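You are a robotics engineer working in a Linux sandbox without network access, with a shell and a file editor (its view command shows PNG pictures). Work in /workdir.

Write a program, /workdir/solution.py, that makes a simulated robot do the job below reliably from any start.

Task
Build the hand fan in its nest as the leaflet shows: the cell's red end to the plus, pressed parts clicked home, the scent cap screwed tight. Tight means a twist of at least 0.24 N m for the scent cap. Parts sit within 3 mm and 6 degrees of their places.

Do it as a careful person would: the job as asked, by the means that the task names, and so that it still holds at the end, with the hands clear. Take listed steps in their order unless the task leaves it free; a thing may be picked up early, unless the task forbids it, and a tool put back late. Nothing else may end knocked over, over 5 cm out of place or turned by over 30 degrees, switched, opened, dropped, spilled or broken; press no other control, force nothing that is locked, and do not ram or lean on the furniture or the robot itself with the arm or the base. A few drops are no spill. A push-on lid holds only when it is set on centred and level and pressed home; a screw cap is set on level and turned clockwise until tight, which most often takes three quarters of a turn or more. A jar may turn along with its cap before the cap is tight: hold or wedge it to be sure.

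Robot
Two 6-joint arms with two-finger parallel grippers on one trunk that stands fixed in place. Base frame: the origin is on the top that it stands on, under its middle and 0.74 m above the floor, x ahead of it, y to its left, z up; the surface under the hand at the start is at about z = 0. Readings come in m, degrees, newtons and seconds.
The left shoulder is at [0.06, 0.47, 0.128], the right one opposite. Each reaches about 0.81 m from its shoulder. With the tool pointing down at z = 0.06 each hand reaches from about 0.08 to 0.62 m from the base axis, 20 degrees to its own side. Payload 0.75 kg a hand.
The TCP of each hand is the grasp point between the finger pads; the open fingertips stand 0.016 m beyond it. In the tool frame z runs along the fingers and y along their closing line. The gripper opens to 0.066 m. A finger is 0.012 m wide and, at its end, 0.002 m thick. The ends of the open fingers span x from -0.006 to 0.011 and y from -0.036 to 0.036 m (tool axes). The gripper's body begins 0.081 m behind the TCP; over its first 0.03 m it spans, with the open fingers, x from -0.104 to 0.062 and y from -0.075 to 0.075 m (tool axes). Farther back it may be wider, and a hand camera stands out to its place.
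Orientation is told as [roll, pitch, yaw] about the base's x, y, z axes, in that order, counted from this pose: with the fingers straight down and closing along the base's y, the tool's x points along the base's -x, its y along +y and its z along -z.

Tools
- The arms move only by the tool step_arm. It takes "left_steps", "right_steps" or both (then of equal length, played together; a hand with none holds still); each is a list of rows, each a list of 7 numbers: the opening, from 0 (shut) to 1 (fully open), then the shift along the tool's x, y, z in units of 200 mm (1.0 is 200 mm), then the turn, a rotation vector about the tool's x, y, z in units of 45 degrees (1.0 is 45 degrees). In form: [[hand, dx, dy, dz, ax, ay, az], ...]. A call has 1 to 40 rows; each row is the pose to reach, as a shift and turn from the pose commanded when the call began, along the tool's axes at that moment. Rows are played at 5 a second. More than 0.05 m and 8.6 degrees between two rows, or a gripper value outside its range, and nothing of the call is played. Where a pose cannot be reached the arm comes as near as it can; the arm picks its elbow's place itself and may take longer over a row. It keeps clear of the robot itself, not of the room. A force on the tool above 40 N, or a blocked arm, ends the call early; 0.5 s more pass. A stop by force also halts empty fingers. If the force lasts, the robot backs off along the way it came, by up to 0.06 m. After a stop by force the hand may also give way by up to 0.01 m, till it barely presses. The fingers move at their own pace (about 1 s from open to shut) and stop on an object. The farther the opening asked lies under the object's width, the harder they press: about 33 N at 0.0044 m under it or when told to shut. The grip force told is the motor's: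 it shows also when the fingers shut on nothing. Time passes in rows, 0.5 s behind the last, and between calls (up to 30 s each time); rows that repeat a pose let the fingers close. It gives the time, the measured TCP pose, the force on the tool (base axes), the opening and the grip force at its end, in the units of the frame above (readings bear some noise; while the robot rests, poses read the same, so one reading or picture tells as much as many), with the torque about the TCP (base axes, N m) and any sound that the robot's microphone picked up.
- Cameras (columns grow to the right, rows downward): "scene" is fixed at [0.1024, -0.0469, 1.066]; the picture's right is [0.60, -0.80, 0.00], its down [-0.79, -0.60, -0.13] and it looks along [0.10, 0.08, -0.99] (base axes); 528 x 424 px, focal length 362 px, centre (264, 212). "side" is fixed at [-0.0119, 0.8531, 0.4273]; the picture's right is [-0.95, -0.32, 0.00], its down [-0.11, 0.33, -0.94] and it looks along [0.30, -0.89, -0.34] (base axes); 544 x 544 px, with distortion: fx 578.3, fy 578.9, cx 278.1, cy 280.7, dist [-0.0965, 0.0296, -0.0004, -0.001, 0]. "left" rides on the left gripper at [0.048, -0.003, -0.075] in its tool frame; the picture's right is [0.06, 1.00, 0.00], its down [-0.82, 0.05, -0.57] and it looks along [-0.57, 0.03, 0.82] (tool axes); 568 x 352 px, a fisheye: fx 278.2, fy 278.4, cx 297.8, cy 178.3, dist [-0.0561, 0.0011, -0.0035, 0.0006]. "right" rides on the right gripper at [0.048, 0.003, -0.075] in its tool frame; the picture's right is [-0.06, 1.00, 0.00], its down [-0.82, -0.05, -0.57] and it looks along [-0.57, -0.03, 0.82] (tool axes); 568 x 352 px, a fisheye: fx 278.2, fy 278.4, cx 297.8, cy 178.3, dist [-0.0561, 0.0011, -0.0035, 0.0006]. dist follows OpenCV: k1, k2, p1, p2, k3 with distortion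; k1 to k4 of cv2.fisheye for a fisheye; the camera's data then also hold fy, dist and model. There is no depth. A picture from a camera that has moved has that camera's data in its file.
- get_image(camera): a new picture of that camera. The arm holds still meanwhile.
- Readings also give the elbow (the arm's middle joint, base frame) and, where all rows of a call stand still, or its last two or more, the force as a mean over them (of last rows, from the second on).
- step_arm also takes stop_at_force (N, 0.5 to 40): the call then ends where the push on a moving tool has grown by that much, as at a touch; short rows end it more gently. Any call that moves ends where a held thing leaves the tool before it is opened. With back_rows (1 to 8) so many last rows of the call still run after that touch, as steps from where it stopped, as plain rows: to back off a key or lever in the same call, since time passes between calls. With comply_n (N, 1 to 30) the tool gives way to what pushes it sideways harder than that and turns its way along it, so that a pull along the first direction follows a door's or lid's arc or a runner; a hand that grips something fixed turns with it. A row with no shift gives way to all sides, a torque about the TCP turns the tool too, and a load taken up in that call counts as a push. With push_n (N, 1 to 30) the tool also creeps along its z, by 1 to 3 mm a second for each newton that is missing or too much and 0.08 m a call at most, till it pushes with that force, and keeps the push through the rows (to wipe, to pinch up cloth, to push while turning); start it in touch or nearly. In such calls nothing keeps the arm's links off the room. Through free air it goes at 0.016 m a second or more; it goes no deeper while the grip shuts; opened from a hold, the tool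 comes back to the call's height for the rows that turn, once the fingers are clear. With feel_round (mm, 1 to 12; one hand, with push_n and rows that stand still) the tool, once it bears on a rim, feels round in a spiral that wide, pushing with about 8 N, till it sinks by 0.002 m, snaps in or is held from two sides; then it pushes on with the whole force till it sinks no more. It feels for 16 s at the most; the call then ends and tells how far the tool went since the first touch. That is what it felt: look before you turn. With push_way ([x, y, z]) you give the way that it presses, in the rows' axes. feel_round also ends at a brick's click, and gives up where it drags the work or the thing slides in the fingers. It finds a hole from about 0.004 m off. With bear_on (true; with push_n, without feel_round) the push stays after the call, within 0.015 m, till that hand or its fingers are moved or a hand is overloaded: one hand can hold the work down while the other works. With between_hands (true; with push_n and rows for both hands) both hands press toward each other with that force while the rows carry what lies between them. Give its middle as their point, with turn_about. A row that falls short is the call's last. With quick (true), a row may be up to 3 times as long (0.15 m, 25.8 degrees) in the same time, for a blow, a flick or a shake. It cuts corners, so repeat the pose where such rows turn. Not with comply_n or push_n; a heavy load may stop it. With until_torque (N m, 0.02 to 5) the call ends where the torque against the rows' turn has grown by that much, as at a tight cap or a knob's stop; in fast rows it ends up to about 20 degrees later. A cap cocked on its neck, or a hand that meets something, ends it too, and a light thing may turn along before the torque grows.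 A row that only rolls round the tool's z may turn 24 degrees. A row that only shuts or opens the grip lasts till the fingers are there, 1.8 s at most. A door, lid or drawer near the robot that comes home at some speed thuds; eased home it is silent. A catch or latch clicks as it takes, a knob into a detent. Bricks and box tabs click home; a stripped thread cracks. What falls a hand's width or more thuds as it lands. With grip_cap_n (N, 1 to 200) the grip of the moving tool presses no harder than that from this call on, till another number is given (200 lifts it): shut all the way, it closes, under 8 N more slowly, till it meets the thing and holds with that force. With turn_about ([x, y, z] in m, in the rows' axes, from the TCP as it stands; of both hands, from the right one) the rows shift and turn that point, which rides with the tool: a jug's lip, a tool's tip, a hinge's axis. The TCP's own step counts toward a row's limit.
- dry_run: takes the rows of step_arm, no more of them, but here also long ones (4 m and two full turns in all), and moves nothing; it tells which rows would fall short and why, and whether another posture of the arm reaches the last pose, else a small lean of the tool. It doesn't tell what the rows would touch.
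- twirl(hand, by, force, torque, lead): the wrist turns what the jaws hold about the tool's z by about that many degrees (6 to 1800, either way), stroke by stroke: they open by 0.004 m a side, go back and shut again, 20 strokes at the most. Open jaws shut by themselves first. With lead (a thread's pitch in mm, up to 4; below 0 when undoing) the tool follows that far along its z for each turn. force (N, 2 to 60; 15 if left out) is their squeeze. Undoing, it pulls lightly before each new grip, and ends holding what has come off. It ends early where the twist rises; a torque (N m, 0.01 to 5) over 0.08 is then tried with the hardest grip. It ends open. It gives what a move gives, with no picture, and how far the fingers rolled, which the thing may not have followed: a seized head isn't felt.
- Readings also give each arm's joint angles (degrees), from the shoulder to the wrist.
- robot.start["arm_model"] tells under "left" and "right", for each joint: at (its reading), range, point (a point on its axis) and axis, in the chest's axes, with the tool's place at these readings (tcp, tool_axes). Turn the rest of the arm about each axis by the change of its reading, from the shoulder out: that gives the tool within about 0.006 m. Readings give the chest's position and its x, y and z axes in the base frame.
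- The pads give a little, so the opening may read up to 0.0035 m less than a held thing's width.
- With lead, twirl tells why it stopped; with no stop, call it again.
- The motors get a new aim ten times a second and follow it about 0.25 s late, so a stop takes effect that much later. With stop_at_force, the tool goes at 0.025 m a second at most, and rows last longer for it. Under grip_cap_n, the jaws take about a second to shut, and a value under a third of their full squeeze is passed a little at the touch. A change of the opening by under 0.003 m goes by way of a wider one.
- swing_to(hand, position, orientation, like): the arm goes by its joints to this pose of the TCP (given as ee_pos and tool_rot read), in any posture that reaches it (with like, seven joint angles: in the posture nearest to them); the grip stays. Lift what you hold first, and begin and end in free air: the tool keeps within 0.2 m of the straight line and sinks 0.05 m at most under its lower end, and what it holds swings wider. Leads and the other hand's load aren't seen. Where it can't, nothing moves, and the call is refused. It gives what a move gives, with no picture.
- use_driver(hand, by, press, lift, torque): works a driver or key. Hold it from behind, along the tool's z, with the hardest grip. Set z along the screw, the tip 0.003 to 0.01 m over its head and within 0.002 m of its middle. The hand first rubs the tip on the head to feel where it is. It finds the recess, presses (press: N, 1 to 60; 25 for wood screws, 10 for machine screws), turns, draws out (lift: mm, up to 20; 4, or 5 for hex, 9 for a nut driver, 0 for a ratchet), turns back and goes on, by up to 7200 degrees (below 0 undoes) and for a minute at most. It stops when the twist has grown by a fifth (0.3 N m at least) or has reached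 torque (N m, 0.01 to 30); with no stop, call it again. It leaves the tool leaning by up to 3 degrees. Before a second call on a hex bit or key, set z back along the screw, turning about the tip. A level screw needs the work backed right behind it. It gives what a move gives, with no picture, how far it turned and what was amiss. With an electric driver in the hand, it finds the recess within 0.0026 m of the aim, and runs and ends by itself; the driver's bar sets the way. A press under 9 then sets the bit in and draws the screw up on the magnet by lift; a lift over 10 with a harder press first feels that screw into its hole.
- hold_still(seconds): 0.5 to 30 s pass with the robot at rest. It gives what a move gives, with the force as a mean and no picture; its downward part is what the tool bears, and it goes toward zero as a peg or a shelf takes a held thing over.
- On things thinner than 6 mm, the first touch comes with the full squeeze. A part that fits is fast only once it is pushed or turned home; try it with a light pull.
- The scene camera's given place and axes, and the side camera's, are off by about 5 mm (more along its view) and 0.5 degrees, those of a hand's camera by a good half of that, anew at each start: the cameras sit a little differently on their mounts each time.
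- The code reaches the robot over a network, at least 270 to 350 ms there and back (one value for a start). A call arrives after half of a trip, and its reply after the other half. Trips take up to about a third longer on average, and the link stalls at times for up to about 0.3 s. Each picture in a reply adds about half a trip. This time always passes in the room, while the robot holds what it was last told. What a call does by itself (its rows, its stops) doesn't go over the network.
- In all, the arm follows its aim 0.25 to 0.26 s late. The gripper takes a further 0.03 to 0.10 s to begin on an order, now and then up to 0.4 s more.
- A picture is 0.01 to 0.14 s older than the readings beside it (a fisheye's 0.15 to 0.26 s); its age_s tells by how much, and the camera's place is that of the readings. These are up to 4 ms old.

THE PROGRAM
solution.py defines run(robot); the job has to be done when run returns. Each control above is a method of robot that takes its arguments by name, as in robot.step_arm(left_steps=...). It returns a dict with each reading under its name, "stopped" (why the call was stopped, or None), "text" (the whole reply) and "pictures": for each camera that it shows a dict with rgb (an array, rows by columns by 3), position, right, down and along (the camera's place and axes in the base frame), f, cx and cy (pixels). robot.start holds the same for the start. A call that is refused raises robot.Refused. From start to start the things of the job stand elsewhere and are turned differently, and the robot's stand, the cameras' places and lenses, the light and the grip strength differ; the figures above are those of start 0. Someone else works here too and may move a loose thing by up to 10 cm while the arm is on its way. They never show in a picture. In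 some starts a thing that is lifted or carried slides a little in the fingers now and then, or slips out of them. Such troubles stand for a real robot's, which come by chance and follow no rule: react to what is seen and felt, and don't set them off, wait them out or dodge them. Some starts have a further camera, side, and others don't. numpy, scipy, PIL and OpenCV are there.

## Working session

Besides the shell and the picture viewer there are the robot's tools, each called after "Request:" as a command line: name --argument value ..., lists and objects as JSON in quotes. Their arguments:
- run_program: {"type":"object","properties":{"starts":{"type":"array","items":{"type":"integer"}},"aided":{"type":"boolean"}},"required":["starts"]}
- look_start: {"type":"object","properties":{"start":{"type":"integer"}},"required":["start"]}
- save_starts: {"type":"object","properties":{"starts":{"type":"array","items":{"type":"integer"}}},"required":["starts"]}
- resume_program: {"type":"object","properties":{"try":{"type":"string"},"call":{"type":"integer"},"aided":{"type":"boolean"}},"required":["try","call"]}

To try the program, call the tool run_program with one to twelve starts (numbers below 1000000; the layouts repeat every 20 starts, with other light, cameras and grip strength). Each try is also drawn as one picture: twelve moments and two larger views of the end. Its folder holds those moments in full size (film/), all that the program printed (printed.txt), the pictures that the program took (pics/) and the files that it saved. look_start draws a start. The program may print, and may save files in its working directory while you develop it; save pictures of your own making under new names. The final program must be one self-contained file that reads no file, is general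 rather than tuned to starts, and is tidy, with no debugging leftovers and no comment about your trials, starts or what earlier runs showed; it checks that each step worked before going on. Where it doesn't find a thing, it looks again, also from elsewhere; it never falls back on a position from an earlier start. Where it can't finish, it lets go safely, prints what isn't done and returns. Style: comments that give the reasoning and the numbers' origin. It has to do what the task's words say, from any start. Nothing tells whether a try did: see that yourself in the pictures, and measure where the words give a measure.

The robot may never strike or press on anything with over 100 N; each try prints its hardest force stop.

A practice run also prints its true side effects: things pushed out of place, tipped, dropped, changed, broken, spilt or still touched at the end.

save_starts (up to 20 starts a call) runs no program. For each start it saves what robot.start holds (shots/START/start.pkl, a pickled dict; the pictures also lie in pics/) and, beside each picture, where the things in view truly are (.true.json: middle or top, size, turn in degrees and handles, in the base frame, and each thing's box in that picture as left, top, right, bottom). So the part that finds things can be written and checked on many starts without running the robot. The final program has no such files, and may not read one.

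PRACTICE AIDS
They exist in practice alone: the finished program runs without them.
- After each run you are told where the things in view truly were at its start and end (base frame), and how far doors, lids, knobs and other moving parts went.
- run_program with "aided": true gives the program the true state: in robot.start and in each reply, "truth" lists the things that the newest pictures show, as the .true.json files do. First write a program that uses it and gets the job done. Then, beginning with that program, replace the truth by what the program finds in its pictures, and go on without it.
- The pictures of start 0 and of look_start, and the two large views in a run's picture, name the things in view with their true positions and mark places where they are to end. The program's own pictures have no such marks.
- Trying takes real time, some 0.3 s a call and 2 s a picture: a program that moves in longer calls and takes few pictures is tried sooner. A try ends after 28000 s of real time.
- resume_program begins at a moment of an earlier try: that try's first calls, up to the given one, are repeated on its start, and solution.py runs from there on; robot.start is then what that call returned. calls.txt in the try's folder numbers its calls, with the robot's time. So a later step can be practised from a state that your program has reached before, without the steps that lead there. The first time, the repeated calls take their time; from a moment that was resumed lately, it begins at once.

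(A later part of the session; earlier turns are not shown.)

```bash
cd /workdir; cat src/30_vision.py src/40_arm.py src/50_hand.py
```

```text
# --------------------------------------------------------------------------------------
# Pictures, and fitting a shape's edges to them.
# --------------------------------------------------------------------------------------

class Lens:
    """OpenCV's fisheye or radial model, as the picture's data name it."""

    def __init__(self, picture):
        self.focal = np.array([picture["f"], picture.get("fy", picture["f"])], float)
        self.centre = np.array([picture["cx"], picture["cy"]], float)
        self.fisheye = picture.get("model") == "fisheye"
        self.k = np.array(picture.get("dist", np.zeros(5)), float)

    def project(self, points):
        x, y, z, k = points[..., 0], points[..., 1], points[..., 2], self.k
        if self.fisheye:
            r = np.hypot(x, y) + 1e-9
            angle = np.minimum(np.arctan2(r, z), 1.5)
            a2 = angle * angle
            gain = angle * (1 + a2 * (k[0] + a2 * (k[1] + a2 * (k[2] + a2 * k[3])))) / r
        else:
            z = np.maximum(z, 1.0)
            r2 = np.minimum((x * x + y * y) / (z * z), 1.5)
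            gain = (1 + r2 * (k[0] + r2 * (k[1] + r2 * k[4]))) / z
        return np.stack([x * gain, y * gain], -1) * self.focal + self.centre


def sample(image, pixels, mode=cv2.INTER_LINEAR):
    """The image's values at an array of (column, row) places; 0 outside it."""
    flat = np.asarray(pixels, np.float32).reshape(-1, 2)
    padded = np.zeros((-(-max(len(flat), 1) // 1024) * 1024, 2), np.float32)
    padded[:len(flat)] = flat
    values = cv2.remap(image, padded.reshape(-1, 1024, 2), None, mode)
    return values.reshape((-1,) + image.shape[2:])[:len(flat)].reshape(
        pixels.shape[:-1] + image.shape[2:])


class Fit:
    """A pose found in a picture, its covariance, and how well the edges bear it out."""

    def __init__(self, place, covariance, support, count):
        self.place, self.covariance, self.support, self.count = place, covariance, support, count


class View:
    """One picture. Poses handed to its methods are those of a shape in the camera's frame."""

    def __init__(self, picture, camera):
        self.lens = Lens(picture)
        self.camera = camera  # the camera's pose in the base frame
        self.rgb = np.asarray(picture["rgb"])[..., :3]
        self.image = cv2.GaussianBlur(self.rgb.astype(np.float32), (0, 0), 0.6)
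        self.usable = np.zeros(self.rgb.shape[:2], np.uint8)
        self.usable[3:-3, 3:-3] = 1

    def shows(self, points):
        pixels = self.lens.project(points)
        return (sample(self.usable, pixels, cv2.INTER_NEAREST) > 0) & (points[..., 2] > 10)

    def tints(self, points):
        """Log red over green, blue over green, and green at some points, less the mat's own.

        The green mat fills most of any picture of the bench, and so cancels cast and brightness.
        """
        logs = np.log(self.image + 12)
        tints = np.dstack([logs[..., 0] - logs[..., 1], logs[..., 2] - logs[..., 1], logs[..., 1]])
        mat = (tints[..., 0] < -0.3) & (tints[..., 1] < 0) & (self.usable > 0)
        mat = np.median(tints[mat], 0) if mat.sum() > 500 else (-0.66, -0.26, 4.7)
        return sample(tints, self.lens.project(points)) - mat

    def visible_edges(self, shape, place, screens=()):
        """The shape's edges that neither it nor the (shape, pose) pairs in `screens` hide."""
        eye = inverse(place)[:3, 3]
        edges = shape.edges_from(eye)
        edges = edges[self.shows(apply(place, edges[:, :3]))]
        edges = edges[~shape.hides(edges[:, :3], eye)]
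        for other, other_place in screens:
            back = inverse(other_place)
            edges = edges[~other.hides(apply(back @ place, edges[:, :3]), back[:3, 3])]
        return edges

    def trace(self, edges, place):
        """Pixels of the edges, and unit normals that point to each edge's left face."""
        points = apply(place, edges[:, :3])
        pixels = self.lens.project(points)
        along = unit(self.lens.project(points + 0.1 * edges[:, 3:6] @ place[:3, :3].T) - pixels)
        return pixels, np.c_[along[:, 1], -along[:, 0]]

    def steps(self, pixels, normals, signs, reach):
        """Offset and height of the best colour step within `reach` px along each normal."""
        offsets = np.arange(-reach - 1, reach + 1.01, 0.5)
        line = pixels[:, None] + normals[:, None] * offsets[:, None]
        along = normals[:, None, ::-1] * (1.2, -1.2)
        profile = sum(sample(self.image, line + k * along) for k in (-1, 0, 1)) / 3
        slope = profile[:, 2:] - profile[:, :-2]
        height = np.linalg.norm(slope, axis=2) / np.sqrt(3)
        offsets, middle = offsets[2:-2], height[:, 1:-1]
        merit = np.sqrt(middle) * np.exp(-0.5 * (offsets / (0.7 * reach)) ** 2)
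        merit *= (middle >= height[:, 2:]) & (middle > height[:, :-2])
        merit *= slope[:, 1:-1].sum(2) * signs[:, None] >= 0
        best, rows = merit.argmax(1), np.arange(len(pixels))
        a, b, c = (height[rows, best + k] for k in range(3))
        peak = np.clip(0.25 * (a - c) / np.minimum(a - 2 * b + c, -1e-6), -0.25, 0.25)
        return offsets[best] + peak, np.where(merit.max(1) > 0, b, 0)

    def refine(self, shape, place, prior, covariance, screens=(), reaches=(5, 4, 3, 2, 2)):
        """Gauss-Newton fit of the edges from `place` on, held by a Gaussian prior."""
        stiffness = np.linalg.inv(covariance)
        edges = self.visible_edges(shape, place, screens)
        if len(edges) < 8:
            return Fit(prior, covariance, 0.0, len(edges))
        for reach in reaches:
            pixels, normals = self.trace(edges, place)
            offsets, heights = self.steps(pixels, normals, edges[:, 6], reach)
            found = pixels + normals * offsets[:, None]
            # Steps under 2.5 grey levels are grain; from 12 on a step counts in full.
            trust = np.clip((heights - 2.5) / 9.5, 0, 1)
            scale = max(0.4, reach / 5)
            for _ in range(3):
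                points = apply(place, edges[:, :3])
                pixels = self.lens.project(points)
                error = ((found - pixels) * normals).sum(1)
                slide = np.stack([((self.lens.project(points + 0.01 * axis) - pixels)
                                   * normals).sum(1) / 0.01 for axis in place[:3, :3].T], 1)
                jacobian = np.c_[slide, np.cross(edges[:, :3], slide)]
                # Neighbouring samples share their errors, hence twice the scale as deviation.
                weight = trust / (1 + (error / scale) ** 2) / (2 * scale) ** 2
                normal = jacobian.T @ (jacobian * weight[:, None]) + stiffness
                pull = jacobian.T @ (weight * error) - stiffness @ to_twist(inverse(prior) @ place)
                place = place @ from_twist(np.linalg.solve(normal, pull))
        # A few edges fit almost anywhere, so fewer than 25 cannot give full support.
        support = np.sum((np.abs(error) < 0.9) & (heights > 4)) / max(len(edges), 25)
        return Fit(place, np.linalg.inv(normal), support, len(edges))

    def search(self, shape, place, reach, yaws=(0.0,), screens=(), keep=3):
        """The level shifts (within `reach` mm) and turns of `place` that meet the most edges."""
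        blurred = cv2.GaussianBlur(self.image, (0, 0), 1.1)
        gradient = np.dstack([cv2.Sobel(blurred, cv2.CV_32F, 1, 0) / 8,
                              cv2.Sobel(blurred, cv2.CV_32F, 0, 1) / 8])
        pitch = 2.0 * np.linalg.norm(place[:3, 3]) / self.lens.focal[0]  # 2 px on the shape
        line = np.arange(-(reach // pitch), reach // pitch + 1) * pitch
        shifts = np.array([(x, y, 0) for x in line for y in line])
        results = []
        for yaw in yaws:
            turned = place @ level(yaw=yaw)
            edges = self.visible_edges(shape, turned, screens)
            if len(edges) < 8:
                continue
            edges = edges[::len(edges) // 120 + 1]
            _, normals = self.trace(edges, turned)
            pixels = self.lens.project(apply(turned, edges[:, :3])
                                       + (shifts @ place[:3, :3].T)[:, None])
            slope = (sample(gradient[..., :3].copy(), pixels) * normals[:, :1]
                     + sample(gradient[..., 3:].copy(), pixels) * normals[:, 1:])
            height = np.linalg.norm(slope, axis=2) * (slope.sum(2) * edges[:, 6] >= 0)
            merit = (height / (height + 10)).mean(1).reshape(len(line), -1).astype(np.float32)
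            peaks = np.flatnonzero(merit >= cv2.dilate(merit, np.ones((3, 3))))
            for index in peaks[np.argsort(-merit.flat[peaks])[:keep]]:
                results.append((merit.flat[index], place @ level(*shifts[index], yaw)))
        return [found for _, found in sorted(results, key=lambda r: -r[0])[:keep]]


# --------------------------------------------------------------------------------------
# The arm. All motion is planned in joint angles, where sag and friction are simple.
# --------------------------------------------------------------------------------------

FULL_OPENING = 66.0
FINGERTIP = np.array([3.8, 0.0, 16.0])  # middle of the two fingertips in the tool frame
# N mm of torque for each radian between a joint and its command, from pressing on the table.
JOINT_STIFFNESS = np.array([200e3, 200e3, 220e3, 60e3, 68e3, 17e3])


class Interrupted(Exception):
    """A move ended early, or the arm is not where it was sent."""


class Chain:
    """Forward and inverse kinematics from the robot's own arm model."""

    JOINTS = [0, 1, 3, 4, 5, 6]  # the third of the seven listed joints is a dummy

    def __init__(self, model, chest):
        self.home = np.radians(model["at"])[self.JOINTS]
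        self.limits = np.radians(model["range"])[self.JOINTS]
        self.points = apply(chest, 1000 * np.array(model["point"])[self.JOINTS])
        self.axes = unit(np.array(model["axis"])[self.JOINTS]) @ chest[:3, :3].T
        self.tool = chest @ pose(nearest_rotation(np.transpose(model["tool_axes"])),
                                 1000 * np.array(model["tcp"]))
        self.shoulder = self.points[1]

    def frames(self, q):
        """The tool's pose, and each joint's axis and a point on it."""
        rotation, shift = np.eye(3), np.zeros(3)
        axes, points = np.empty((6, 3)), np.empty((6, 3))
        for k in range(6):
            axes[k], points[k] = rotation @ self.axes[k], rotation @ self.points[k] + shift
            rotation = rotation @ rotation_of(self.axes[k] * (q[k] - self.home[k]))
            shift = points[k] - rotation @ self.points[k]
        return pose(rotation, shift) @ self.tool, axes, points

    def forward(self, q):
        return self.frames(q)[0]

    def jacobian(self, q):
        tool, axes, points = self.frames(q)
        return tool, np.vstack([np.cross(axes, tool[:3, 3] - points).T, axes.T])

    def solve(self, goal, q):
        """The joint angles for `goal` that are reached from q; None if there are none."""
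        q = np.array(q, float)
        scale = np.array([1, 1, 1, 200, 200, 200])
        for _ in range(25):
            tool, jacobian = self.jacobian(q)
            error = scale * np.r_[goal[:3, 3] - tool[:3, 3],
                                  vector_of(goal[:3, :3] @ tool[:3, :3].T)]
            if np.abs(error).max() < 0.005:
                return q
            jacobian = jacobian * scale[:, None]
            step = np.linalg.solve(jacobian.T @ jacobian + 4 * np.eye(6), jacobian.T @ error)
            q += step * min(1.0, 0.5 / np.abs(step).max())
            q[2] = max(q[2], 2 * DEG)  # the elbow bends one way only
        return None


class Arm:
    """`q` are the joint angles as the motors read them; the links stand at q + `zero_error`."""

    def __init__(self, robot, side, clicks):
        self.robot, self.side = robot, side
        self.sign = 1 if side == "left" else -1
        start = robot.start
        chest = pose(nearest_rotation(np.transpose(start["chest axes"])),
                     1000 * np.array(start["chest position"]))
        self.chain = Chain(start["arm_model"][side], chest)
        self.zero_error = np.zeros(6)
        self.mount = None          # the camera's pose in the tool frame
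        self.opening = FULL_OPENING
        self.learnt = np.zeros((6, 2))  # what the model lacks of each joint's sag and friction
        self.forget_sag()
        self.bearing = np.zeros(6)      # the share of the command that presses down
        self.clicks = clicks            # catches that were heard to "snap" in or "pop" out
        self.load = None                # (part, its pose in the tool frame)
        self.read(start)
        self.command, self.in_step = self.q.copy(), False

    # ---- state

    def read(self, reply):
        side = self.side
        rotation = Rotation.from_euler("xyz", reply[side + "_tool_rot"], degrees=True).as_matrix()
        reading = pose(rotation @ DOWN, 1000 * np.array(reply[side + "_ee_pos"]))
        # Joints (to 0.1 degrees) and pose (to 0.1 mm and degrees) together give q more finely.
        q = np.radians(reply[side + "_joint angles"])[Chain.JOINTS]
        tool, jacobian = self.chain.jacobian(q)
        error = np.r_[reading[:3, 3] - tool[:3, 3], vector_of(reading[:3, :3] @ tool[:3, :3].T)]
        weighted = jacobian.T * np.repeat([1, 1 / DEG ** 2], 3)
        self.q = q + np.linalg.solve(weighted @ jacobian + np.eye(6) / DEG ** 2, weighted @ error)
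        self.torque = np.array(reply[side + "_torque"])
        self.width = 1000 * reply[side + "_width"]
        for line in reply["text"].splitlines():
            if line.startswith("heard:"):
                self.clicks += re.findall("snap|pop", line)
        self.reply = reply

    def last_heard(self, click):
        return self.clicks[-1:] == [click]

    def tool(self, q=None):
        return self.chain.forward((self.q if q is None else q) + self.zero_error)

    def reach(self, goal, q):
        """Joint angles for a pose, in the posture of q; None if out of range."""
        q = self.chain.solve(goal, q + self.zero_error)
        if q is None or (q < self.chain.limits[:, 0] + 5 * DEG).any() or (
                q > self.chain.limits[:, 1] - 5 * DEG).any():
            return None
        return q - self.zero_error

    def near(self, goal, q=None):
        q = self.reach(goal, self.q if q is None else q)
        if q is None:
            raise Interrupted("a pose is out of reach")
        return q

    def posture(self, goal):
        """Joint angles for a pose with the elbow up and the wrist down; None if out of range."""
        wrist = goal[:3, 3] - 200 * goal[:3, 2] - self.chain.shoulder  # 200 mm behind the TCP
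        if np.linalg.norm(wrist) > 600:
            return None
        home, q = self.chain.tool, self.chain.home.copy()
        reach = home[:3, 3] - self.chain.shoulder
        swing = wrapped(np.arctan2(wrist[1], wrist[0]) - np.arctan2(reach[1], reach[0]))
        q[0] += swing * np.sign(self.chain.axes[0, 2])
        roll = yaw_of(goal @ pose(DOWN)) - yaw_of(home @ pose(DOWN)) - swing
        q[5] = wrapped(q[5] + roll * np.sign(self.chain.axes[5, 2]))
        q = self.chain.solve(goal, q)
        if q is None:
            return None
        q[5] = wrapped(q[5])
        room = np.minimum(q - self.chain.limits[:, 0], self.chain.limits[:, 1] - q)
        return q - self.zero_error if room.min() > 12 * DEG and q[4] > 12 * DEG else None

    # ---- sag and friction

    def lead(self, q, way):
        """How far the command must lie beyond q for joints that come from the side `way`."""
        tool, _, points = self.chain.frames(q)
        out = np.linalg.norm((tool[:3, 3] - points[1])[:2])
        # Measured in free air: the shoulder's sag and friction grow with the reach.
        sag = np.array([0, -0.0029 * (out - 90), -0.5, 0, 0, 0])
        friction = np.array([0.22, 0.15 - 0.35 * sag[1], 0.3, 0.2, 0.1, 0.35])
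        friction = np.maximum(friction * DEG + self.learnt[:, 1], 0)
        return sag * DEG + self.learnt[:, 0] + way * friction

    def forget_sag(self):
        self.learnt[:, 0] = 0
        self.doubt = np.tile(np.diag([0.2 * DEG, 0.15 * DEG]) ** 2, (6, 1, 1))

    def learn(self, miss, way, travel):
        """Kalman update after a free move: friction stays, the sag changes with the posture."""
        for k in np.flatnonzero(travel > 0.1 * DEG):
            doubt, row = self.doubt[k], np.array([1, way[k]])
            doubt[0, 0] += (0.02 * DEG + 0.004 * travel.max()) ** 2
            gain = doubt @ row / (row @ doubt @ row + (0.13 * DEG) ** 2)
            self.learnt[k] += gain * np.clip(miss[k], -0.5 * DEG, 0.5 * DEG)  # more is a touch
            doubt -= np.outer(gain, row @ doubt)

    def send(self, commands, openings=None, **options):
        """Play joint commands as rows, at most 40 to a call."""
        openings = [self.opening] * len(commands) if openings is None else openings
        for first in range(0, len(commands), 40):
            back, rows = inverse(self.chain.forward(self.command)), []
            for command, opening in list(zip(commands, openings))[first:first + 40]:
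                twist = to_twist(back @ self.chain.forward(command))
                rows.append([float(np.clip(opening / FULL_OPENING, 0, 1)),
                             *(twist[:3] / 200).tolist(), *(twist[3:] / (45 * DEG)).tolist()])
            self.order(self.robot.step_arm, **{self.side + "_steps": rows}, **options)
            self.command, self.opening = np.array(command), opening

    def order(self, control, **arguments):
        try:
            self.read(control(**arguments))
        except self.robot.Refused as refusal:
            raise Interrupted(f"the robot refuses a move ({refusal})") from None
        if self.reply["stopped"]:
            # After an early end, the commanded pose that rows count from is only roughly known.
            self.command, self.bearing = self.q + self.lead(self.q, 0), np.zeros(6)
            self.in_step = False
            raise Interrupted(self.reply["stopped"])

    def follow(self, path, force=None, **options):
        """Go through joint angles, each joint's command leading it by its sag and friction.

        Near or in touch, give a force: the tool then also bears straight down with so many N.
        """
        before, command = self.q, self.command - self.bearing
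        self.bearing = -(force or 0) * self.chain.jacobian(path[-1])[1][2] / JOINT_STIFFNESS
        anchor, way, commands = before.copy(), np.zeros(6), []
        for q in path:
            moves = np.abs(q - anchor) > 0.04 * DEG  # the others keep their command, and so stay
            way[moves], anchor[moves] = np.sign(q - anchor)[moves], q[moves]
            command = np.where(moves, q + self.lead(q, way), command)
            commands.append(command + self.bearing)
        self.send(commands if options.get("quick") else self.spaced(commands), **options)
        miss = path[-1] - self.q
        if force is None:
            if np.abs(miss).max() > 2.5 * DEG:
                self.in_step = False
                raise Interrupted("the arm did not get where it was sent")
            self.learn(miss, way, np.abs(self.q - before))

    def spaced(self, commands, shift=42.0, turn=7.5 * DEG):
        """The commands, with more put between them where a row would be too long."""
        rows, last = [], self.command
        for command in commands:
            count = 1
            while True:
                steps = np.linspace(last, command, count + 1)
                poses = [self.chain.forward(step) for step in steps]
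                twists = np.array([to_twist(inverse(a) @ b) for a, b in zip(poses, poses[1:])])
                excess = max(np.linalg.norm(twists[:, :3], axis=1).max() / shift,
                             np.linalg.norm(twists[:, 3:], axis=1).max() / turn)
                if excess <= 1:
                    break
                count = max(count + 1, int(count * excess))
            rows += list(steps[1:])
            last = command
        return rows

    # ---- moves

    def swing(self, q):
        """Go by the robot's own joint move, after which the commanded pose is known again."""
        command = q + self.lead(q, np.sign(q - self.q))
        goal = self.chain.forward(command)
        angles = Rotation.from_matrix(goal[:3, :3] @ DOWN).as_euler("xyz", degrees=True)
        self.order(self.robot.swing_to, hand=self.side, position=(goal[:3, 3] / 1000).tolist(),
                   orientation=angles.tolist(), like=np.degrees(np.insert(command, 2, 0)).tolist())
        self.command, self.bearing, self.in_step = command, np.zeros(6), True

    def straight(self, goal, step=12.0):
        """Joint angles along the straight line from the tool to `goal`."""
        start = self.tool()
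        shift, turn = goal[:3, 3] - start[:3, 3], vector_of(goal[:3, :3] @ start[:3, :3].T)
        count = int(max(np.linalg.norm(shift) / step, np.linalg.norm(turn) / (6 * DEG))) + 1
        path = [self.q]
        for part in np.arange(1, count + 1) / count:
            path.append(self.near(pose(rotation_of(turn * part) @ start[:3, :3],
                                       start[:3, 3] + shift * part), path[-1]))
        return path[1:]

    def slide(self, goal, force=None):
        self.follow(self.straight(goal), force)

    def miss(self, goal, point=FINGERTIP):
        return apply(goal, point) - apply(self.tool(), point)

    def settle(self, goal, across, up, point=FINGERTIP):
        """Creep up on a pose: each move ends about 0.5 mm off, but the reading tells where.

        A stretched arm sticks and slips by a millimetre or more, so the demands ease with time.
        """
        for count in range(13):
            miss = self.miss(goal, point)
            turn = np.linalg.norm(vector_of(goal[:3, :3] @ self.tool()[:3, :3].T))
            off = max(np.hypot(*miss[:2]) / across, abs(miss[2]) / up, turn / (0.8 * DEG))
            if off < max(1, count / 4):
                return True
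            if count in (4, 8) and off > 2.5:  # a joint that sticks teaches nothing: start afresh
                self.forget_sag()
                self.slide(shifted(goal, z=6))
            self.slide(goal)
        return False

    def bear_down(self, goal, most, deepest, done=lambda: False):
        """Sink toward a pose, harder at each stop, up to `most` N; returns the height over it."""
        force, height = 0, -self.miss(goal)[2]
        while force <= most and height > deepest and not done():
            self.slide(shifted(goal, z=height - 2), force)
            before, height = height, -self.miss(goal)[2]
            force += 2 * (before - height < 0.6)
        return height

    def jaws(self, opening, **options):
        self.send([self.command] * 2, [opening] * 2, **options)

    def rest(self):
        """Let the arm come to rest: a hand camera's picture is up to 0.26 s old."""
        self.send([self.command])


# --------------------------------------------------------------------------------------
# The hand: how it looks to its own camera, and the room it takes up.
# --------------------------------------------------------------------------------------

# One finger of the shut gripper in the tool frame, from its outline in the hand cameras.
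TIP_NEAR, TIP_FAR, ROOT_FAR = (8.7, -0.15, 16), (-1.1, -0.15, 16), (-21.6, 5.55, -40)
TIP_BACK, MIDDLE_BACK = (8.7, 1.85, 16), (14.85, 15.3, -15)
FINGER_OUTLINE = [TIP_NEAR, TIP_FAR, ROOT_FAR, (-32, 8, -66), (-30, 50, -75), (20, 90, -75),
                  (28, 34, -52), (27, 29, -47), (19, 24, -36), TIP_BACK, TIP_NEAR]


def both_fingers(points, width):
    points = np.asarray(points, float) + (0, width / 2, 0)
    return points, points * (1, -1, 1)


def finger_shape(width):
    shape = Shape()
    for a, b in ((TIP_NEAR, TIP_FAR), (TIP_FAR, ROOT_FAR), (TIP_BACK, MIDDLE_BACK)):
        for points in both_fingers(np.linspace(a, b, 21)[1:-1], width):
            shape.curve(points)
    return shape


def mask_fingers(view, mount, width):
    outline = np.vstack([np.linspace(a, b, 8) for a, b in zip(FINGER_OUTLINE, FINGER_OUTLINE[1:])])
    mask = np.zeros_like(view.usable)
    for points in both_fingers(outline, width):
        pixels = view.lens.project(apply(inverse(mount), points))
        cv2.fillPoly(mask, [np.round(pixels).astype(np.int32)], 1)
    view.usable[cv2.dilate(mask, np.ones((7, 7), np.uint8)) > 0] = 0


# Boxes round the gripper's rail, its camera, the bracket opposite that, and the wrist.
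HAND_BOXES = (((-24, -75, -100), (24, 75, -72)), ((30, -12, -92), (62, 12, -66)),
              ((-115, -24, -140), (-24, 24, -98)), ((-36, -36, -235), (36, 36, -110)))
HAND_BODY = np.vstack([list(itertools.product(*(np.linspace(a, b, (b - a) // 37 + 2)
                                                for a, b in zip(*box)))) for box in HAND_BOXES])


def finger_points(width):
    sections = ((16, -2.0, 9.5, 0, 2.2), (-15, -13, 15, 3, 15.3), (-45, -24, 27, 6, 29))
    corners = np.array([[(x, y, z) for x in (x0, (x0 + x1) / 2, x1) for y in (y0, y1)]
                        for z, x0, x1, y0, y1 in sections])
    finger = np.vstack([np.linspace(corners[0], corners[1], 9),
                        np.linspace(corners[1], corners[2], 4)[1:]]).reshape(-1, 3)
    return np.vstack(both_fingers(finger, width))


def hand_points(arm):
    """Points all over the hand and what it holds, in the tool frame."""
    if arm.load is None:
        return np.vstack([HAND_BODY, finger_points(arm.opening)])
    part, held = arm.load
    return np.vstack([HAND_BODY, finger_points(part.width), apply(held, part.points)])


def take_picture(arm):
    arm.rest()
    picture = arm.robot.get_image(camera=arm.side)["pictures"][arm.side]
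    if arm.mount is None:  # the picture's data tell the mount as it was drawn up
        axes = np.transpose([picture["right"], picture["down"], picture["along"]])
        arm.mount = inverse(arm.chain.forward(arm.q)) @ pose(
            nearest_rotation(axes), 1000 * np.array(picture["position"]))
    view = View(picture, arm.tool() @ arm.mount)
    rows, columns = np.indices(view.usable.shape)
    middle = np.array(view.usable.shape) / 2
    view.usable[np.hypot(rows - middle[0], columns - middle[1]) > 262] = 0  # the lens's rim
    return view


def look(arm):
    view = take_picture(arm)
    mask_fingers(view, arm.mount, arm.width)
    return view


def calibrate_camera(arm):
    """The camera sits a few mm off its mount; the fingers' outlines tell how."""
    place = None
    for opening in (12.0, 38.0, FULL_OPENING):
        arm.jaws(opening)
        view, fingers = take_picture(arm), finger_shape(arm.width)
        if place is None:
            place = inverse(arm.mount)
            carry = adjoint(arm.mount)
            covariance = carry @ spread(3, 3, 0.25, 0.25) @ carry.T
            starts = [found for z in (-6, -3, 0, 3, 6)
                      for found in view.search(fingers, place @ level(z=z), 8, keep=1)]
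        fit = max((view.refine(fingers, start, place, covariance, reaches=(4, 3, 2, 2))
                   for start in starts), key=lambda f: f.support)
        place, covariance, starts = fit.place, fit.covariance, [fit.place]
    arm.mount = inverse(place)
    return fit.support
```

```bash
cd /workdir; cat src/60_site.py src/65_survey.py
```

```text
# --------------------------------------------------------------------------------------
# The site: what stands where, and how the arms' readings err.
# --------------------------------------------------------------------------------------

PLATE_TOP = 10.0  # the shell's head lies on the nest's plate
STAND = Shape().tube(0, 52, 0, 40).tube(0, 25, 0, 900)  # the robot's own pole


class Site:
    def __init__(self, robot):
        self.clicks = []      # what has been heard since the work on the present part began
        self.in_work = None   # that part
        self.arms = [Arm(robot, side, self.clicks) for side in ("left", "right")]
        self.parts = parts_of_the_fan()
        self.nest = None
        self.fixtures = [(STAND, np.eye(4))]  # tall things
        self.clutter = []                     # what else is neither a part nor the nest
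        self.sightings = []  # of the nest: (arm, joint angles, Fit in the camera's frame)
        self.surveys = 0
        self.faults = []       # what has gone wrong for good
        self.upset = False     # whether a step has broken off, and the hands are to recover
        self.in_doubt = False  # whether something may have moved since the last survey

    def other(self, arm):
        return self.arms[arm is self.arms[0]]

    def is_fast(self, part):
        return part.clicks and "snap" in self.clicks

    def work(self):
        """The nest with the parts that are in it, in the shell's frame."""
        shape = Shape().add(nest_shape(), level(z=-9.0), edges=not self.parts[0].fitted)
        for part in self.parts:
            if part.fitted:
                shape.add(part.shape, part.seat, edges=part.looks <= 1)
        return shape

    def work_place(self):
        return self.nest @ level(z=PLATE_TOP)

    def obstacles(self, without=None):
        loose = [(part.shape, part.place) for part in self.parts
                 if part.place is not None and part is not without]
        work = [] if self.nest is None else [(self.work(), self.work_place())]
        return loose + work + self.fixtures + self.clutter

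    def calibrate(self):
        """Find the joints' zero errors with which the nest stands still and lies level."""
        noise = spread(0.7, 0.7, 0.25, 0.25)  # what zero errors alone do not explain

        def errors(x):
            zeros = {"left": x[:6], "right": x[6:12]}
            rows = [x[:12] / (2.5 * DEG)]
            for arm, q, fit in self.sightings:
                seen = arm.chain.forward(q + zeros[arm.side]) @ arm.mount @ fit.place
                error = to_twist(inverse(level(x[12], x[13], PLATE_TOP, x[14])) @ seen)
                rows.append(np.linalg.solve(np.linalg.cholesky(fit.covariance + noise), error))
            return np.concatenate(rows)

        start = np.r_[self.arms[0].zero_error, self.arms[1].zero_error,
                      self.nest[:2, 3], yaw_of(self.nest)]
        result = least_squares(errors, start, x_scale=[DEG] * 12 + [3, 3, DEG],
                               loss="soft_l1", f_scale=2, max_nfev=12)
        self.arms[0].zero_error, self.arms[1].zero_error = result.x[:6], result.x[6:12]
        self.nest = level(*result.x[12:14], 0, result.x[14])


def clearance(points, obstacles):
    """The least distance from the points to the obstacles, counted up to 40 mm."""
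    least = 40.0
    for shape, place in obstacles:
        local = apply(inverse(place), points)
        low, high = shape.bounds()
        local = local[((local > low - least) & (local < high + least)).all(1)]
        if len(local):
            least = min(least, shape.distance(local).min())
    return least


def body_room(tool, obstacles):
    points = apply(tool, HAND_BODY)
    return min(clearance(points, obstacles), points[:, 2].min())


def find(view, shape, expected, covariance, reach=0.0, yaws=(0.0,), heights=(0.0,), screens=()):
    """The best fit of a shape near its expected pose in the base frame."""
    back = inverse(view.camera)
    prior, screens = back @ expected, [(other, back @ place) for other, place in screens]
    fits = [view.refine(shape, prior, prior, covariance, screens)]
    for z in heights if reach else ():
        for start in view.search(shape, prior @ level(z=z), reach, yaws, screens):
            fits.append(view.refine(shape, start, start @ level(z=-z), covariance, screens))
    return max(fits, key=lambda fit: fit.support)


# --------------------------------------------------------------------------------------
# Ways through free air.
# --------------------------------------------------------------------------------------

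CARRY_HEIGHTS = (50, 70, 90, 110, 130)  # nothing that lies loose is taller than 34 mm


def bare_way(arm, start, goal, obstacles):
    """The corners of a way across the bench that takes the load over other things least."""
    cells = np.mgrid[0:700:10, -600:600:10, 5:6].reshape(3, -1).T
    gaps = np.min([shape.distance(apply(inverse(place), cells)) for shape, place in obstacles], 0)
    over = np.clip((min(arm.load[0].radius, 45) + 20 - gaps) / 20, 0, 1)
    toll = np.float32(1 + 10 * over).reshape(70, 120)
    nodes = np.mgrid[130:540:30, -450:451:30].reshape(2, -1).T
    out = np.linalg.norm(nodes - arm.chain.shoulder[:2], axis=1)
    nodes = np.vstack([goal[:2, 3], start[:2, 3],
                       nodes[(out > 220) & (out < 570) & (np.linalg.norm(nodes, axis=1) > 170)]])
    legs = nodes - nodes[:, None]
    lengths = np.linalg.norm(legs, axis=2)
    along = nodes[:, None, None] + legs[:, :, None] * np.linspace(0.025, 0.975, 20)[:, None]
    costs = sample(toll, (along[..., ::-1] + (600, 0)) / 10).mean(2) * lengths + 15  # 15 a corner
    _, onward = shortest_path(costs * (lengths < 250), indices=0, return_predecessors=True)
    corners, node = [], onward[1]
    while node > 0:
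        corners.append(nodes[node])
        node = onward[node]
    return corners


def crossing(arm, q, goal, q_goal, corners=()):
    """Joint angles along straight lines on which a held part stays level; None if out of reach."""
    start = arm.tool(q)
    turn = goal[:3, :3] @ start[:3, :3].T
    rough = (q_goal - q)[[0, 5]] @ np.sign(arm.chain.axes[[0, 5], 2])
    yaw = rough + wrapped(yaw_of(turn) - rough)
    rest = vector_of(rotation_of([0, 0, -yaw]) @ turn)
    height = max(start[2, 3], goal[2, 3])
    points = np.array([start[:3, 3], *((x, y, height) for x, y in corners), goal[:3, 3]])
    gone = np.r_[0, np.linalg.norm(np.diff(points, axis=0), axis=1).cumsum()]
    count = int(max(gone[-1] / 30, abs(yaw) / (7 * DEG), np.linalg.norm(rest) / (5 * DEG))) + 1
    path = [q]
    for part in np.arange(1, count + 1) / count:
        rotation = rotation_of([0, 0, yaw * part]) @ rotation_of(rest * part) @ start[:3, :3]
        place = [np.interp(part * gone[-1], gone, values) for values in points.T]
        q = arm.reach(pose(rotation, place), path[-1])
        if q is None:
            return None
        path.append(q)
    return path[1:] if np.abs(path[-1] - q_goal).max() < DEG else None


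def route(arm, goal, obstacles):
    """Up, across and down to `goal`, as low as keeps 12 mm clear of everything."""
    points, start, q_goal = hand_points(arm), arm.tool(), arm.posture(goal)
    if q_goal is None:
        raise Interrupted("a pose is out of reach")

    def raised(place, height):
        return shifted(place, z=max(0, height - apply(place, points)[:, 2].min()))

    def drawn(place, anchor, distance):
        way = (anchor - place[:3, 3])[:2]
        return shifted(place, *unit(way) * min(distance, np.linalg.norm(way) / 2))

    # Nearer to the shoulder the arm can go higher; amid its half of the bench it has most room.
    detours = [(arm.chain.shoulder, distance, ()) for distance in (0, 60, 140)]
    detours += [((300, 200 * arm.sign, 0), distance, ()) for distance in (60, 140)]
    if arm.load is not None:
        detours.insert(0, (arm.chain.shoulder, 0, bare_way(arm, start, goal, obstacles)))
    # The arm cuts corners at speed, so the hand's body gives tall things a wide berth if it can.
    for berth, (*detour, corners), height in itertools.product((28, 0), detours, CARRY_HEIGHTS):
        first, last = raised(start, height), raised(goal, height)
        berth = min(berth, body_room(first, obstacles) - 2, body_room(last, obstacles) - 2)
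        path = [arm.q]
        stops = [first, drawn(first, *detour), drawn(last, *detour), last, goal]
        for index, stop in enumerate(stops):
            q = arm.posture(stop) if index >= 2 else arm.reach(stop, path[-1])
            leg = None if q is None else crossing(arm, path[-1], stop, q, corners * (index == 2))
            if leg is None or 0 < index < 4 and any(
                    clearance(apply(tool, points), obstacles) < 12
                    or body_room(tool, obstacles) < berth for tool in map(arm.tool, leg)):
                break
            path += [step for step in leg if np.abs(step - path[-1]).max() > 1e-4]
        else:
            return path[1:] or path
    raise Interrupted("there is no free way for the hand")


def strain(arm, goal):
    """How awkward a pose is, with room to rise above it: 0 when easy, inf when out of reach."""
    q = arm.posture(shifted(goal, z=70))
    if q is None or arm.posture(goal) is None:
        return np.inf
    bend, roll = q[2] / DEG, abs(q[5]) / DEG
    # A stretched arm moves in jerks; a folded one brings the wrist close to its own base.
    if not 25 < bend < 150:
        return np.inf
    return max(0, (55 - bend) / 15) ** 2 + max(0, (bend - 130) / 15) ** 2 + (roll / 150) ** 4


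def travel(site, arm, goal):
    arm.follow(route(arm, goal, site.obstacles()))


def parking_place(arm):
    return pose(pointing(0, 0), (250, 440 * arm.sign, 200))


def park(site, arm):
    if np.linalg.norm(arm.miss(parking_place(arm))) > 30:
        travel(site, arm, parking_place(arm))


def aimed(arm, target, yaw, lean, distance):
    """The tool pose from which the camera has `target` in the middle of its picture."""
    rotation = pointing(yaw, lean)
    return pose(rotation, target - rotation @ apply(arm.mount, (0, 0, distance)))


def viewpoints(site, arm, target, first):
    """Tool poses that show a point from several sides, the first of them from so far off."""
    out = np.arctan2(*(target - arm.chain.shoulder)[1::-1])
    for turn, distance in ((0, first), (-55, 170), (55, 170), (0, 150), (-30, 200), (30, 200)):
        for back, lean in itertools.product((0, 50, 100), (-15, 0, 15, 25)):
            goal = aimed(arm, target, out + turn * DEG, lean * DEG, distance + back)
            if (strain(arm, shifted(goal, z=-40)) < 2 and apply(goal, FINGERTIP)[2] > 60
                    and clearance(apply(goal, hand_points(arm)), site.obstacles()) > 25):
                yield goal
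                break


def sight_nest(site, arm):
    """Look at the nest from several sides; the differences show the joints' zero errors."""
    count = 0
    for goal in viewpoints(site, arm, apply(site.nest, (-50, 0, 10)), 230):
        travel(site, arm, goal)
        # Until the first sighting, the camera may be some centimetres from where it is read.
        search = (14,) if count else (40, np.radians([-5, 0, 5]), (-16, -8, 0, 8, 16))
        view = look(arm)
        fit = find(view, site.work(), site.work_place(), spread(10, 8, 3, 3), *search)
        note("nest", arm, view, site.work(), fit, site.work_place())
        if fit.support > 0.55:
            site.sightings.append((arm, arm.q.copy(), fit))
            site.calibrate()
            count += 1
        if count == 4:
            break
    log("  zero", np.degrees(arm.zero_error), site.nest[:2, 3])
    if count < 2:
        raise Interrupted(f"the {arm.side} hand's camera does not make out the nest")


# --------------------------------------------------------------------------------------
# The survey: a map of the bench from the hand cameras, and what lies where on it.
# --------------------------------------------------------------------------------------

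class Map:
    """The bench from above, 2.5 mm to a cell, each cell mostly from the camera nearest to it."""

    CORNER, SIZE, CELL = np.array([-20.0, -700.0]), (320, 540), 2.5

    def __init__(self, views):
        self.views = views
        self.points = np.dstack([*(np.indices(self.SIZE) * self.CELL + self.CORNER[:, None, None]),
                                 np.full(self.SIZE, 10.0)]).astype(np.float32)
        total, weights = 0, 1e-12
        for view in views:
            points = np.float32(apply(inverse(view.camera), self.points))
            inward = np.minimum(cv2.distanceTransform(view.usable, cv2.DIST_L2, 3), 12)
            weight = (sample(inward, view.lens.project(points)) * (points[..., 2] > 0)
                      * (300 / np.linalg.norm(points, axis=2)) ** 12)
            total, weights = total + view.tints(points) * weight[..., None], weights + weight
        self.tints = np.float32(total / weights[..., None])
        # The mat's own sheen takes it up to 0.7 of the straight way to grey.
        red, blue = self.tints[..., 0] / GREY[0], self.tints[..., 1] / GREY[1]
        self.unknown = (red > 0.7) | (np.abs(blue - red) > 0.45)

    def explain(self, shape, place):
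        """Strike a thing that has been found off the map."""
        gap = shape.distance(apply(inverse(place), self.points[self.unknown]) * (1, 1, 0.8))
        self.unknown[self.unknown] = gap > 3

    def matches(self, shape, like, yaws, count):
        """The (merit, pose) pairs at which a shape covers most likeness with bare mat around it."""
        half = int(np.linalg.norm(np.abs(shape.bounds()).max(0)[:2]) / self.CELL) + 6
        x, y = (np.indices((2 * half + 1,) * 2).reshape(2, -1) - half) * self.CELL
        gap = np.min([shape.distance(np.c_[x, y, 0 * x + z]) for z in (1, 5, 10, 16)], 0)
        gap = np.float32(gap.reshape(2 * half + 1, -1))
        merits = []
        for yaw in yaws:
            turned = cv2.warpAffine(gap, cv2.getRotationMatrix2D((half, half), yaw / DEG, 1),
                                    gap.shape, borderValue=99)
            inside, around = (cv2.filter2D(np.float32(layer), -1, np.float32(zone / zone.sum()))
                              for layer, zone in ((like, turned <= 0),
                                                  (self.unknown, (turned > 4) & (turned < 11))))
            merits.append(inside - around)
        merit, best = np.max(merits, 0), np.argmax(merits, 0)
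        peaks = np.argwhere((merit >= cv2.dilate(merit, np.ones((11, 11)))) & (merit > 0.1))
        peaks = sorted(map(tuple, peaks), key=lambda cell: -merit[cell])[:count]
        return [(merit[cell], level(*self.points[cell][:2], 0, yaws[best[cell]])) for cell in peaks]

    def likeness(self, tint):
        like = np.zeros(self.SIZE)
        like[self.unknown] = likeness(self.tints[self.unknown], tint)
        return like

    def views_of(self, shape, place):
        """The two views that show most of a shape from nearest by."""
        def worth(view):
            points = apply(inverse(view.camera) @ place, shape.edges[:, :3])
            return view.shows(points).mean() ** 2 / np.linalg.norm(points.mean(0))
        return sorted(self.views, key=worth, reverse=True)[:2]


def likeness(tints, tint):
    """From 0 to 1, how well tints match a part's; a sheen may wash out half of its colour."""
    washed = np.r_[np.add(tint[:2], GREY) / 2, tint[2]]
    return np.max([np.exp(-0.5 * (((tints - shade) / (0.14, 0.14, 0.4)) ** 2).sum(-1))
                   for shade in np.linspace(tint, washed, 3)], 0)


class Clutter:
    """Whatever else is on the mat, taken to be 30 mm tall. It serves as a Shape for clearance."""

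    def __init__(self, bench):
        # What sticks out by under 10 mm is the parallax of something known.
        taken = cv2.morphologyEx(np.uint8(bench.unknown), cv2.MORPH_OPEN, np.ones((5, 5)))
        self.gap = np.minimum(cv2.distanceTransform(1 - taken, cv2.DIST_L2, 5) * Map.CELL, 99)

    def bounds(self):
        return np.r_[Map.CORNER, 0], np.r_[Map.CORNER + np.multiply(Map.SIZE, Map.CELL), 30]

    def distance(self, points):
        cells = (points[:, 1::-1] - Map.CORNER[::-1]) / Map.CELL
        return np.hypot(sample(self.gap, cells), np.maximum(points[:, 2] - 30, 0))


def turned_right(part, sightings):
    """Of the turns that give a part the same outline, the one that its mark bears out.

    `sightings` are (view, the part's pose in that view's frame).
    """
    if part.mark is None:
        return np.eye(4)
    spot, weights = part.mark
    patch = spot + 1.5 * np.array([(0, 0, 0), (1, 0, 0), (-1, 0, 0), (0, 1, 0), (0, -1, 0)])

    def evidence(yaw):
        values = []
        for view, place in sightings:
            place = place @ level(yaw=yaw)
            seen = view.shows(apply(place, patch)) & ~part.shape.hides(patch, inverse(place)[:3, 3])
            values += list(view.tints(apply(place, patch))[seen] @ weights)
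        return np.mean(values or [0])
    log("      mark", part.name, np.array([evidence(yaw) for yaw in part.turns]))
    return level(yaw=max(part.turns, key=evidence))


def identify(bench, part):
    """Where a part lies: the match on the map that its edges in the pictures bear out best."""
    # Much else on the bench is grey, so a grey part has to fit better than a coloured one.
    best = 0.75 + 0.5 * likeness(np.r_[GREY, part.tint[2]], part.tint), None
    for merit, place in bench.matches(part.shape, bench.likeness(part.tint), part.yaws(10), 5):
        if merit + 1 < best[0]:
            break
        views = bench.views_of(part.shape, place)
        ray = place[:3, 3] - views[0].camera[:3, 3]  # the map is drawn 10 mm above the bench
        place = shifted(place, *ray[:2] / ray[2] * min(0, np.median(part.points[:, 2]) - 10))
        place = place @ turned_right(part, [(view, inverse(view.camera) @ place) for view in views])
        yaws = np.radians([-12, -6, -3, 0, 3, 6, 12] if part.looks else [0])
        fits = [find(view, part.shape, place, spread(5, 3, 1, 5), 9 + part.radius / 12, yaws)
                for view in views]
        view, fit = max(zip(views, fits), key=lambda pair: pair[1].support)
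        log("     ", part.name, "merit %.2f" % merit, place[:2, 3], np.array([f.support for f in fits]))
        if merit + fit.support > best[0] and fit.support > 0.4:
            seen = view.camera @ fit.place
            turn = turned_right(part, [(view, fit.place) for view, fit in zip(views, fits)])
            best = merit + fit.support, level(*seen[:2, 3], 0, yaw_of(seen)) @ turn
    return best[1]


def locate_nest(bench):
    """The nest's pose, from pictures whose cameras may yet be some degrees off; or None."""
    shape, yaws = nest_shape(), np.radians([-12, -8, -4, 0, 4, 8, 12])
    for _, place in bench.matches(shape, bench.likeness(GREY + (0.65,)), yaws * 2, 6):
        for view in bench.views_of(shape, place):
            fit = find(view, shape, place, spread(10, 10, 3, 3), 40, yaws, (-16, 0, 16))
            log("      nest", place[:2, 3], fit.support, fit.count)
            if fit.support > 0.6 and fit.count > 150:
                seen = view.camera @ fit.place
                return level(*seen[:2, 3], 0, yaw_of(seen))
    return None


def tall_things(bench, nest):
    """The leaflet, as the widest straight foot behind the nest, and the wall behind the bench."""
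    ahead = bench.points[..., 0] - nest[0, 3]
    wall = bench.unknown[:, np.abs(bench.points[0, :, 1]) < 450].mean(1) > 0.9
    wall = bench.points[wall & (ahead[:, 0] > 150), 0, 0].min(initial=1000)
    foot = bench.matches(Shape().box(0, 16, -212, 212, 0, 20),
                         bench.unknown & (ahead > 0) & (bench.points[..., 0] < wall - 40)
                         & (np.abs(bench.points[..., 1] - nest[1, 3]) < 400),
                         np.radians(np.arange(-12, 12.1, 1.5)), 1)
    return [(leaflet_shape(), place) for _, place in foot] + [
        (Shape().box(wall, wall + 200, -900, 900, 0, 900), np.eye(4))]


# The tool's x, y and lean for a hand's pictures: from 215 mm up they cover its half of the bench.
SURVEY = ((220, 330, -24), (180, 130, -15), (300, 110, -10), (350, 120, 8),
          (390, 380, 20), (370, 390, 2), (320, 370, -12))


def survey(site):
    """Pictures of the whole bench as (arm, joint angles, view), each time from other places."""
    shift = ((0, 0, 0), (-30, 45, 0), (0, -35, -25))[site.surveys % 3]
    site.surveys += 1
    shots = []
    for arm in site.arms:
        park(site, arm)
    for arm in site.arms:
        arm.opening = FULL_OPENING
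        for x, y, lean in SURVEY:
            place = np.add((x, y, 215), shift) * (1, arm.sign, 1)
            travel(site, arm, pose(pointing(0, lean * DEG), place))
            shots.append((arm, arm.q.copy(), look(arm)))
            note("survey", arm, shots[-1][2], None, None, None)
        park(site, arm)
    return shots


def take_stock(site, shots):
    """Note where the loose parts and everything else lie."""
    for arm, q, view in shots:
        view.camera = arm.tool(q) @ arm.mount  # with the joints' zero errors as now known
    bench = Map([view for _, _, view in shots])
    bench.explain(site.work(), site.work_place())
    site.fixtures = [(STAND, np.eye(4))] + tall_things(bench, site.nest)
    for part in site.parts:
        if not part.fitted:
            # One that is not made out may still be there, and a close-up tells its place better.
            found = identify(bench, part) if part.place is None or not part.astray else None
            if found is not None and (part.place is None or apart(found, part.place) > 8):
                part.place, part.astray = found, False
            log("   found", part.name, None if part.place is None else (part.place[:2, 3], round(yaw_of(part.place) / DEG)))
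            if part.place is not None:
                bench.explain(part.shape, part.laid_flat(part.place))
    site.clutter, site.in_doubt = [(Clutter(bench), np.eye(4))], False
    return bench


def set_up(site):
    """Find the nest, calibrate both arms on it, and find the parts."""
    for arm in site.arms:
        if not arm.in_step:
            arm.swing(arm.posture(parking_place(arm)))
        park(site, arm)
        calibrate_camera(arm)
        arm.zero_error = np.zeros(6)
    shots = survey(site)
    bench = Map([view for _, _, view in shots])
    site.nest, site.sightings = locate_nest(bench), []
    if site.nest is None:
        raise Interrupted("it is not to be seen")
    site.fixtures = [(STAND, np.eye(4))] + tall_things(bench, site.nest)
    for arm in site.arms:
        sight_nest(site, arm)
        park(site, arm)
    take_stock(site, shots)
    return True
```

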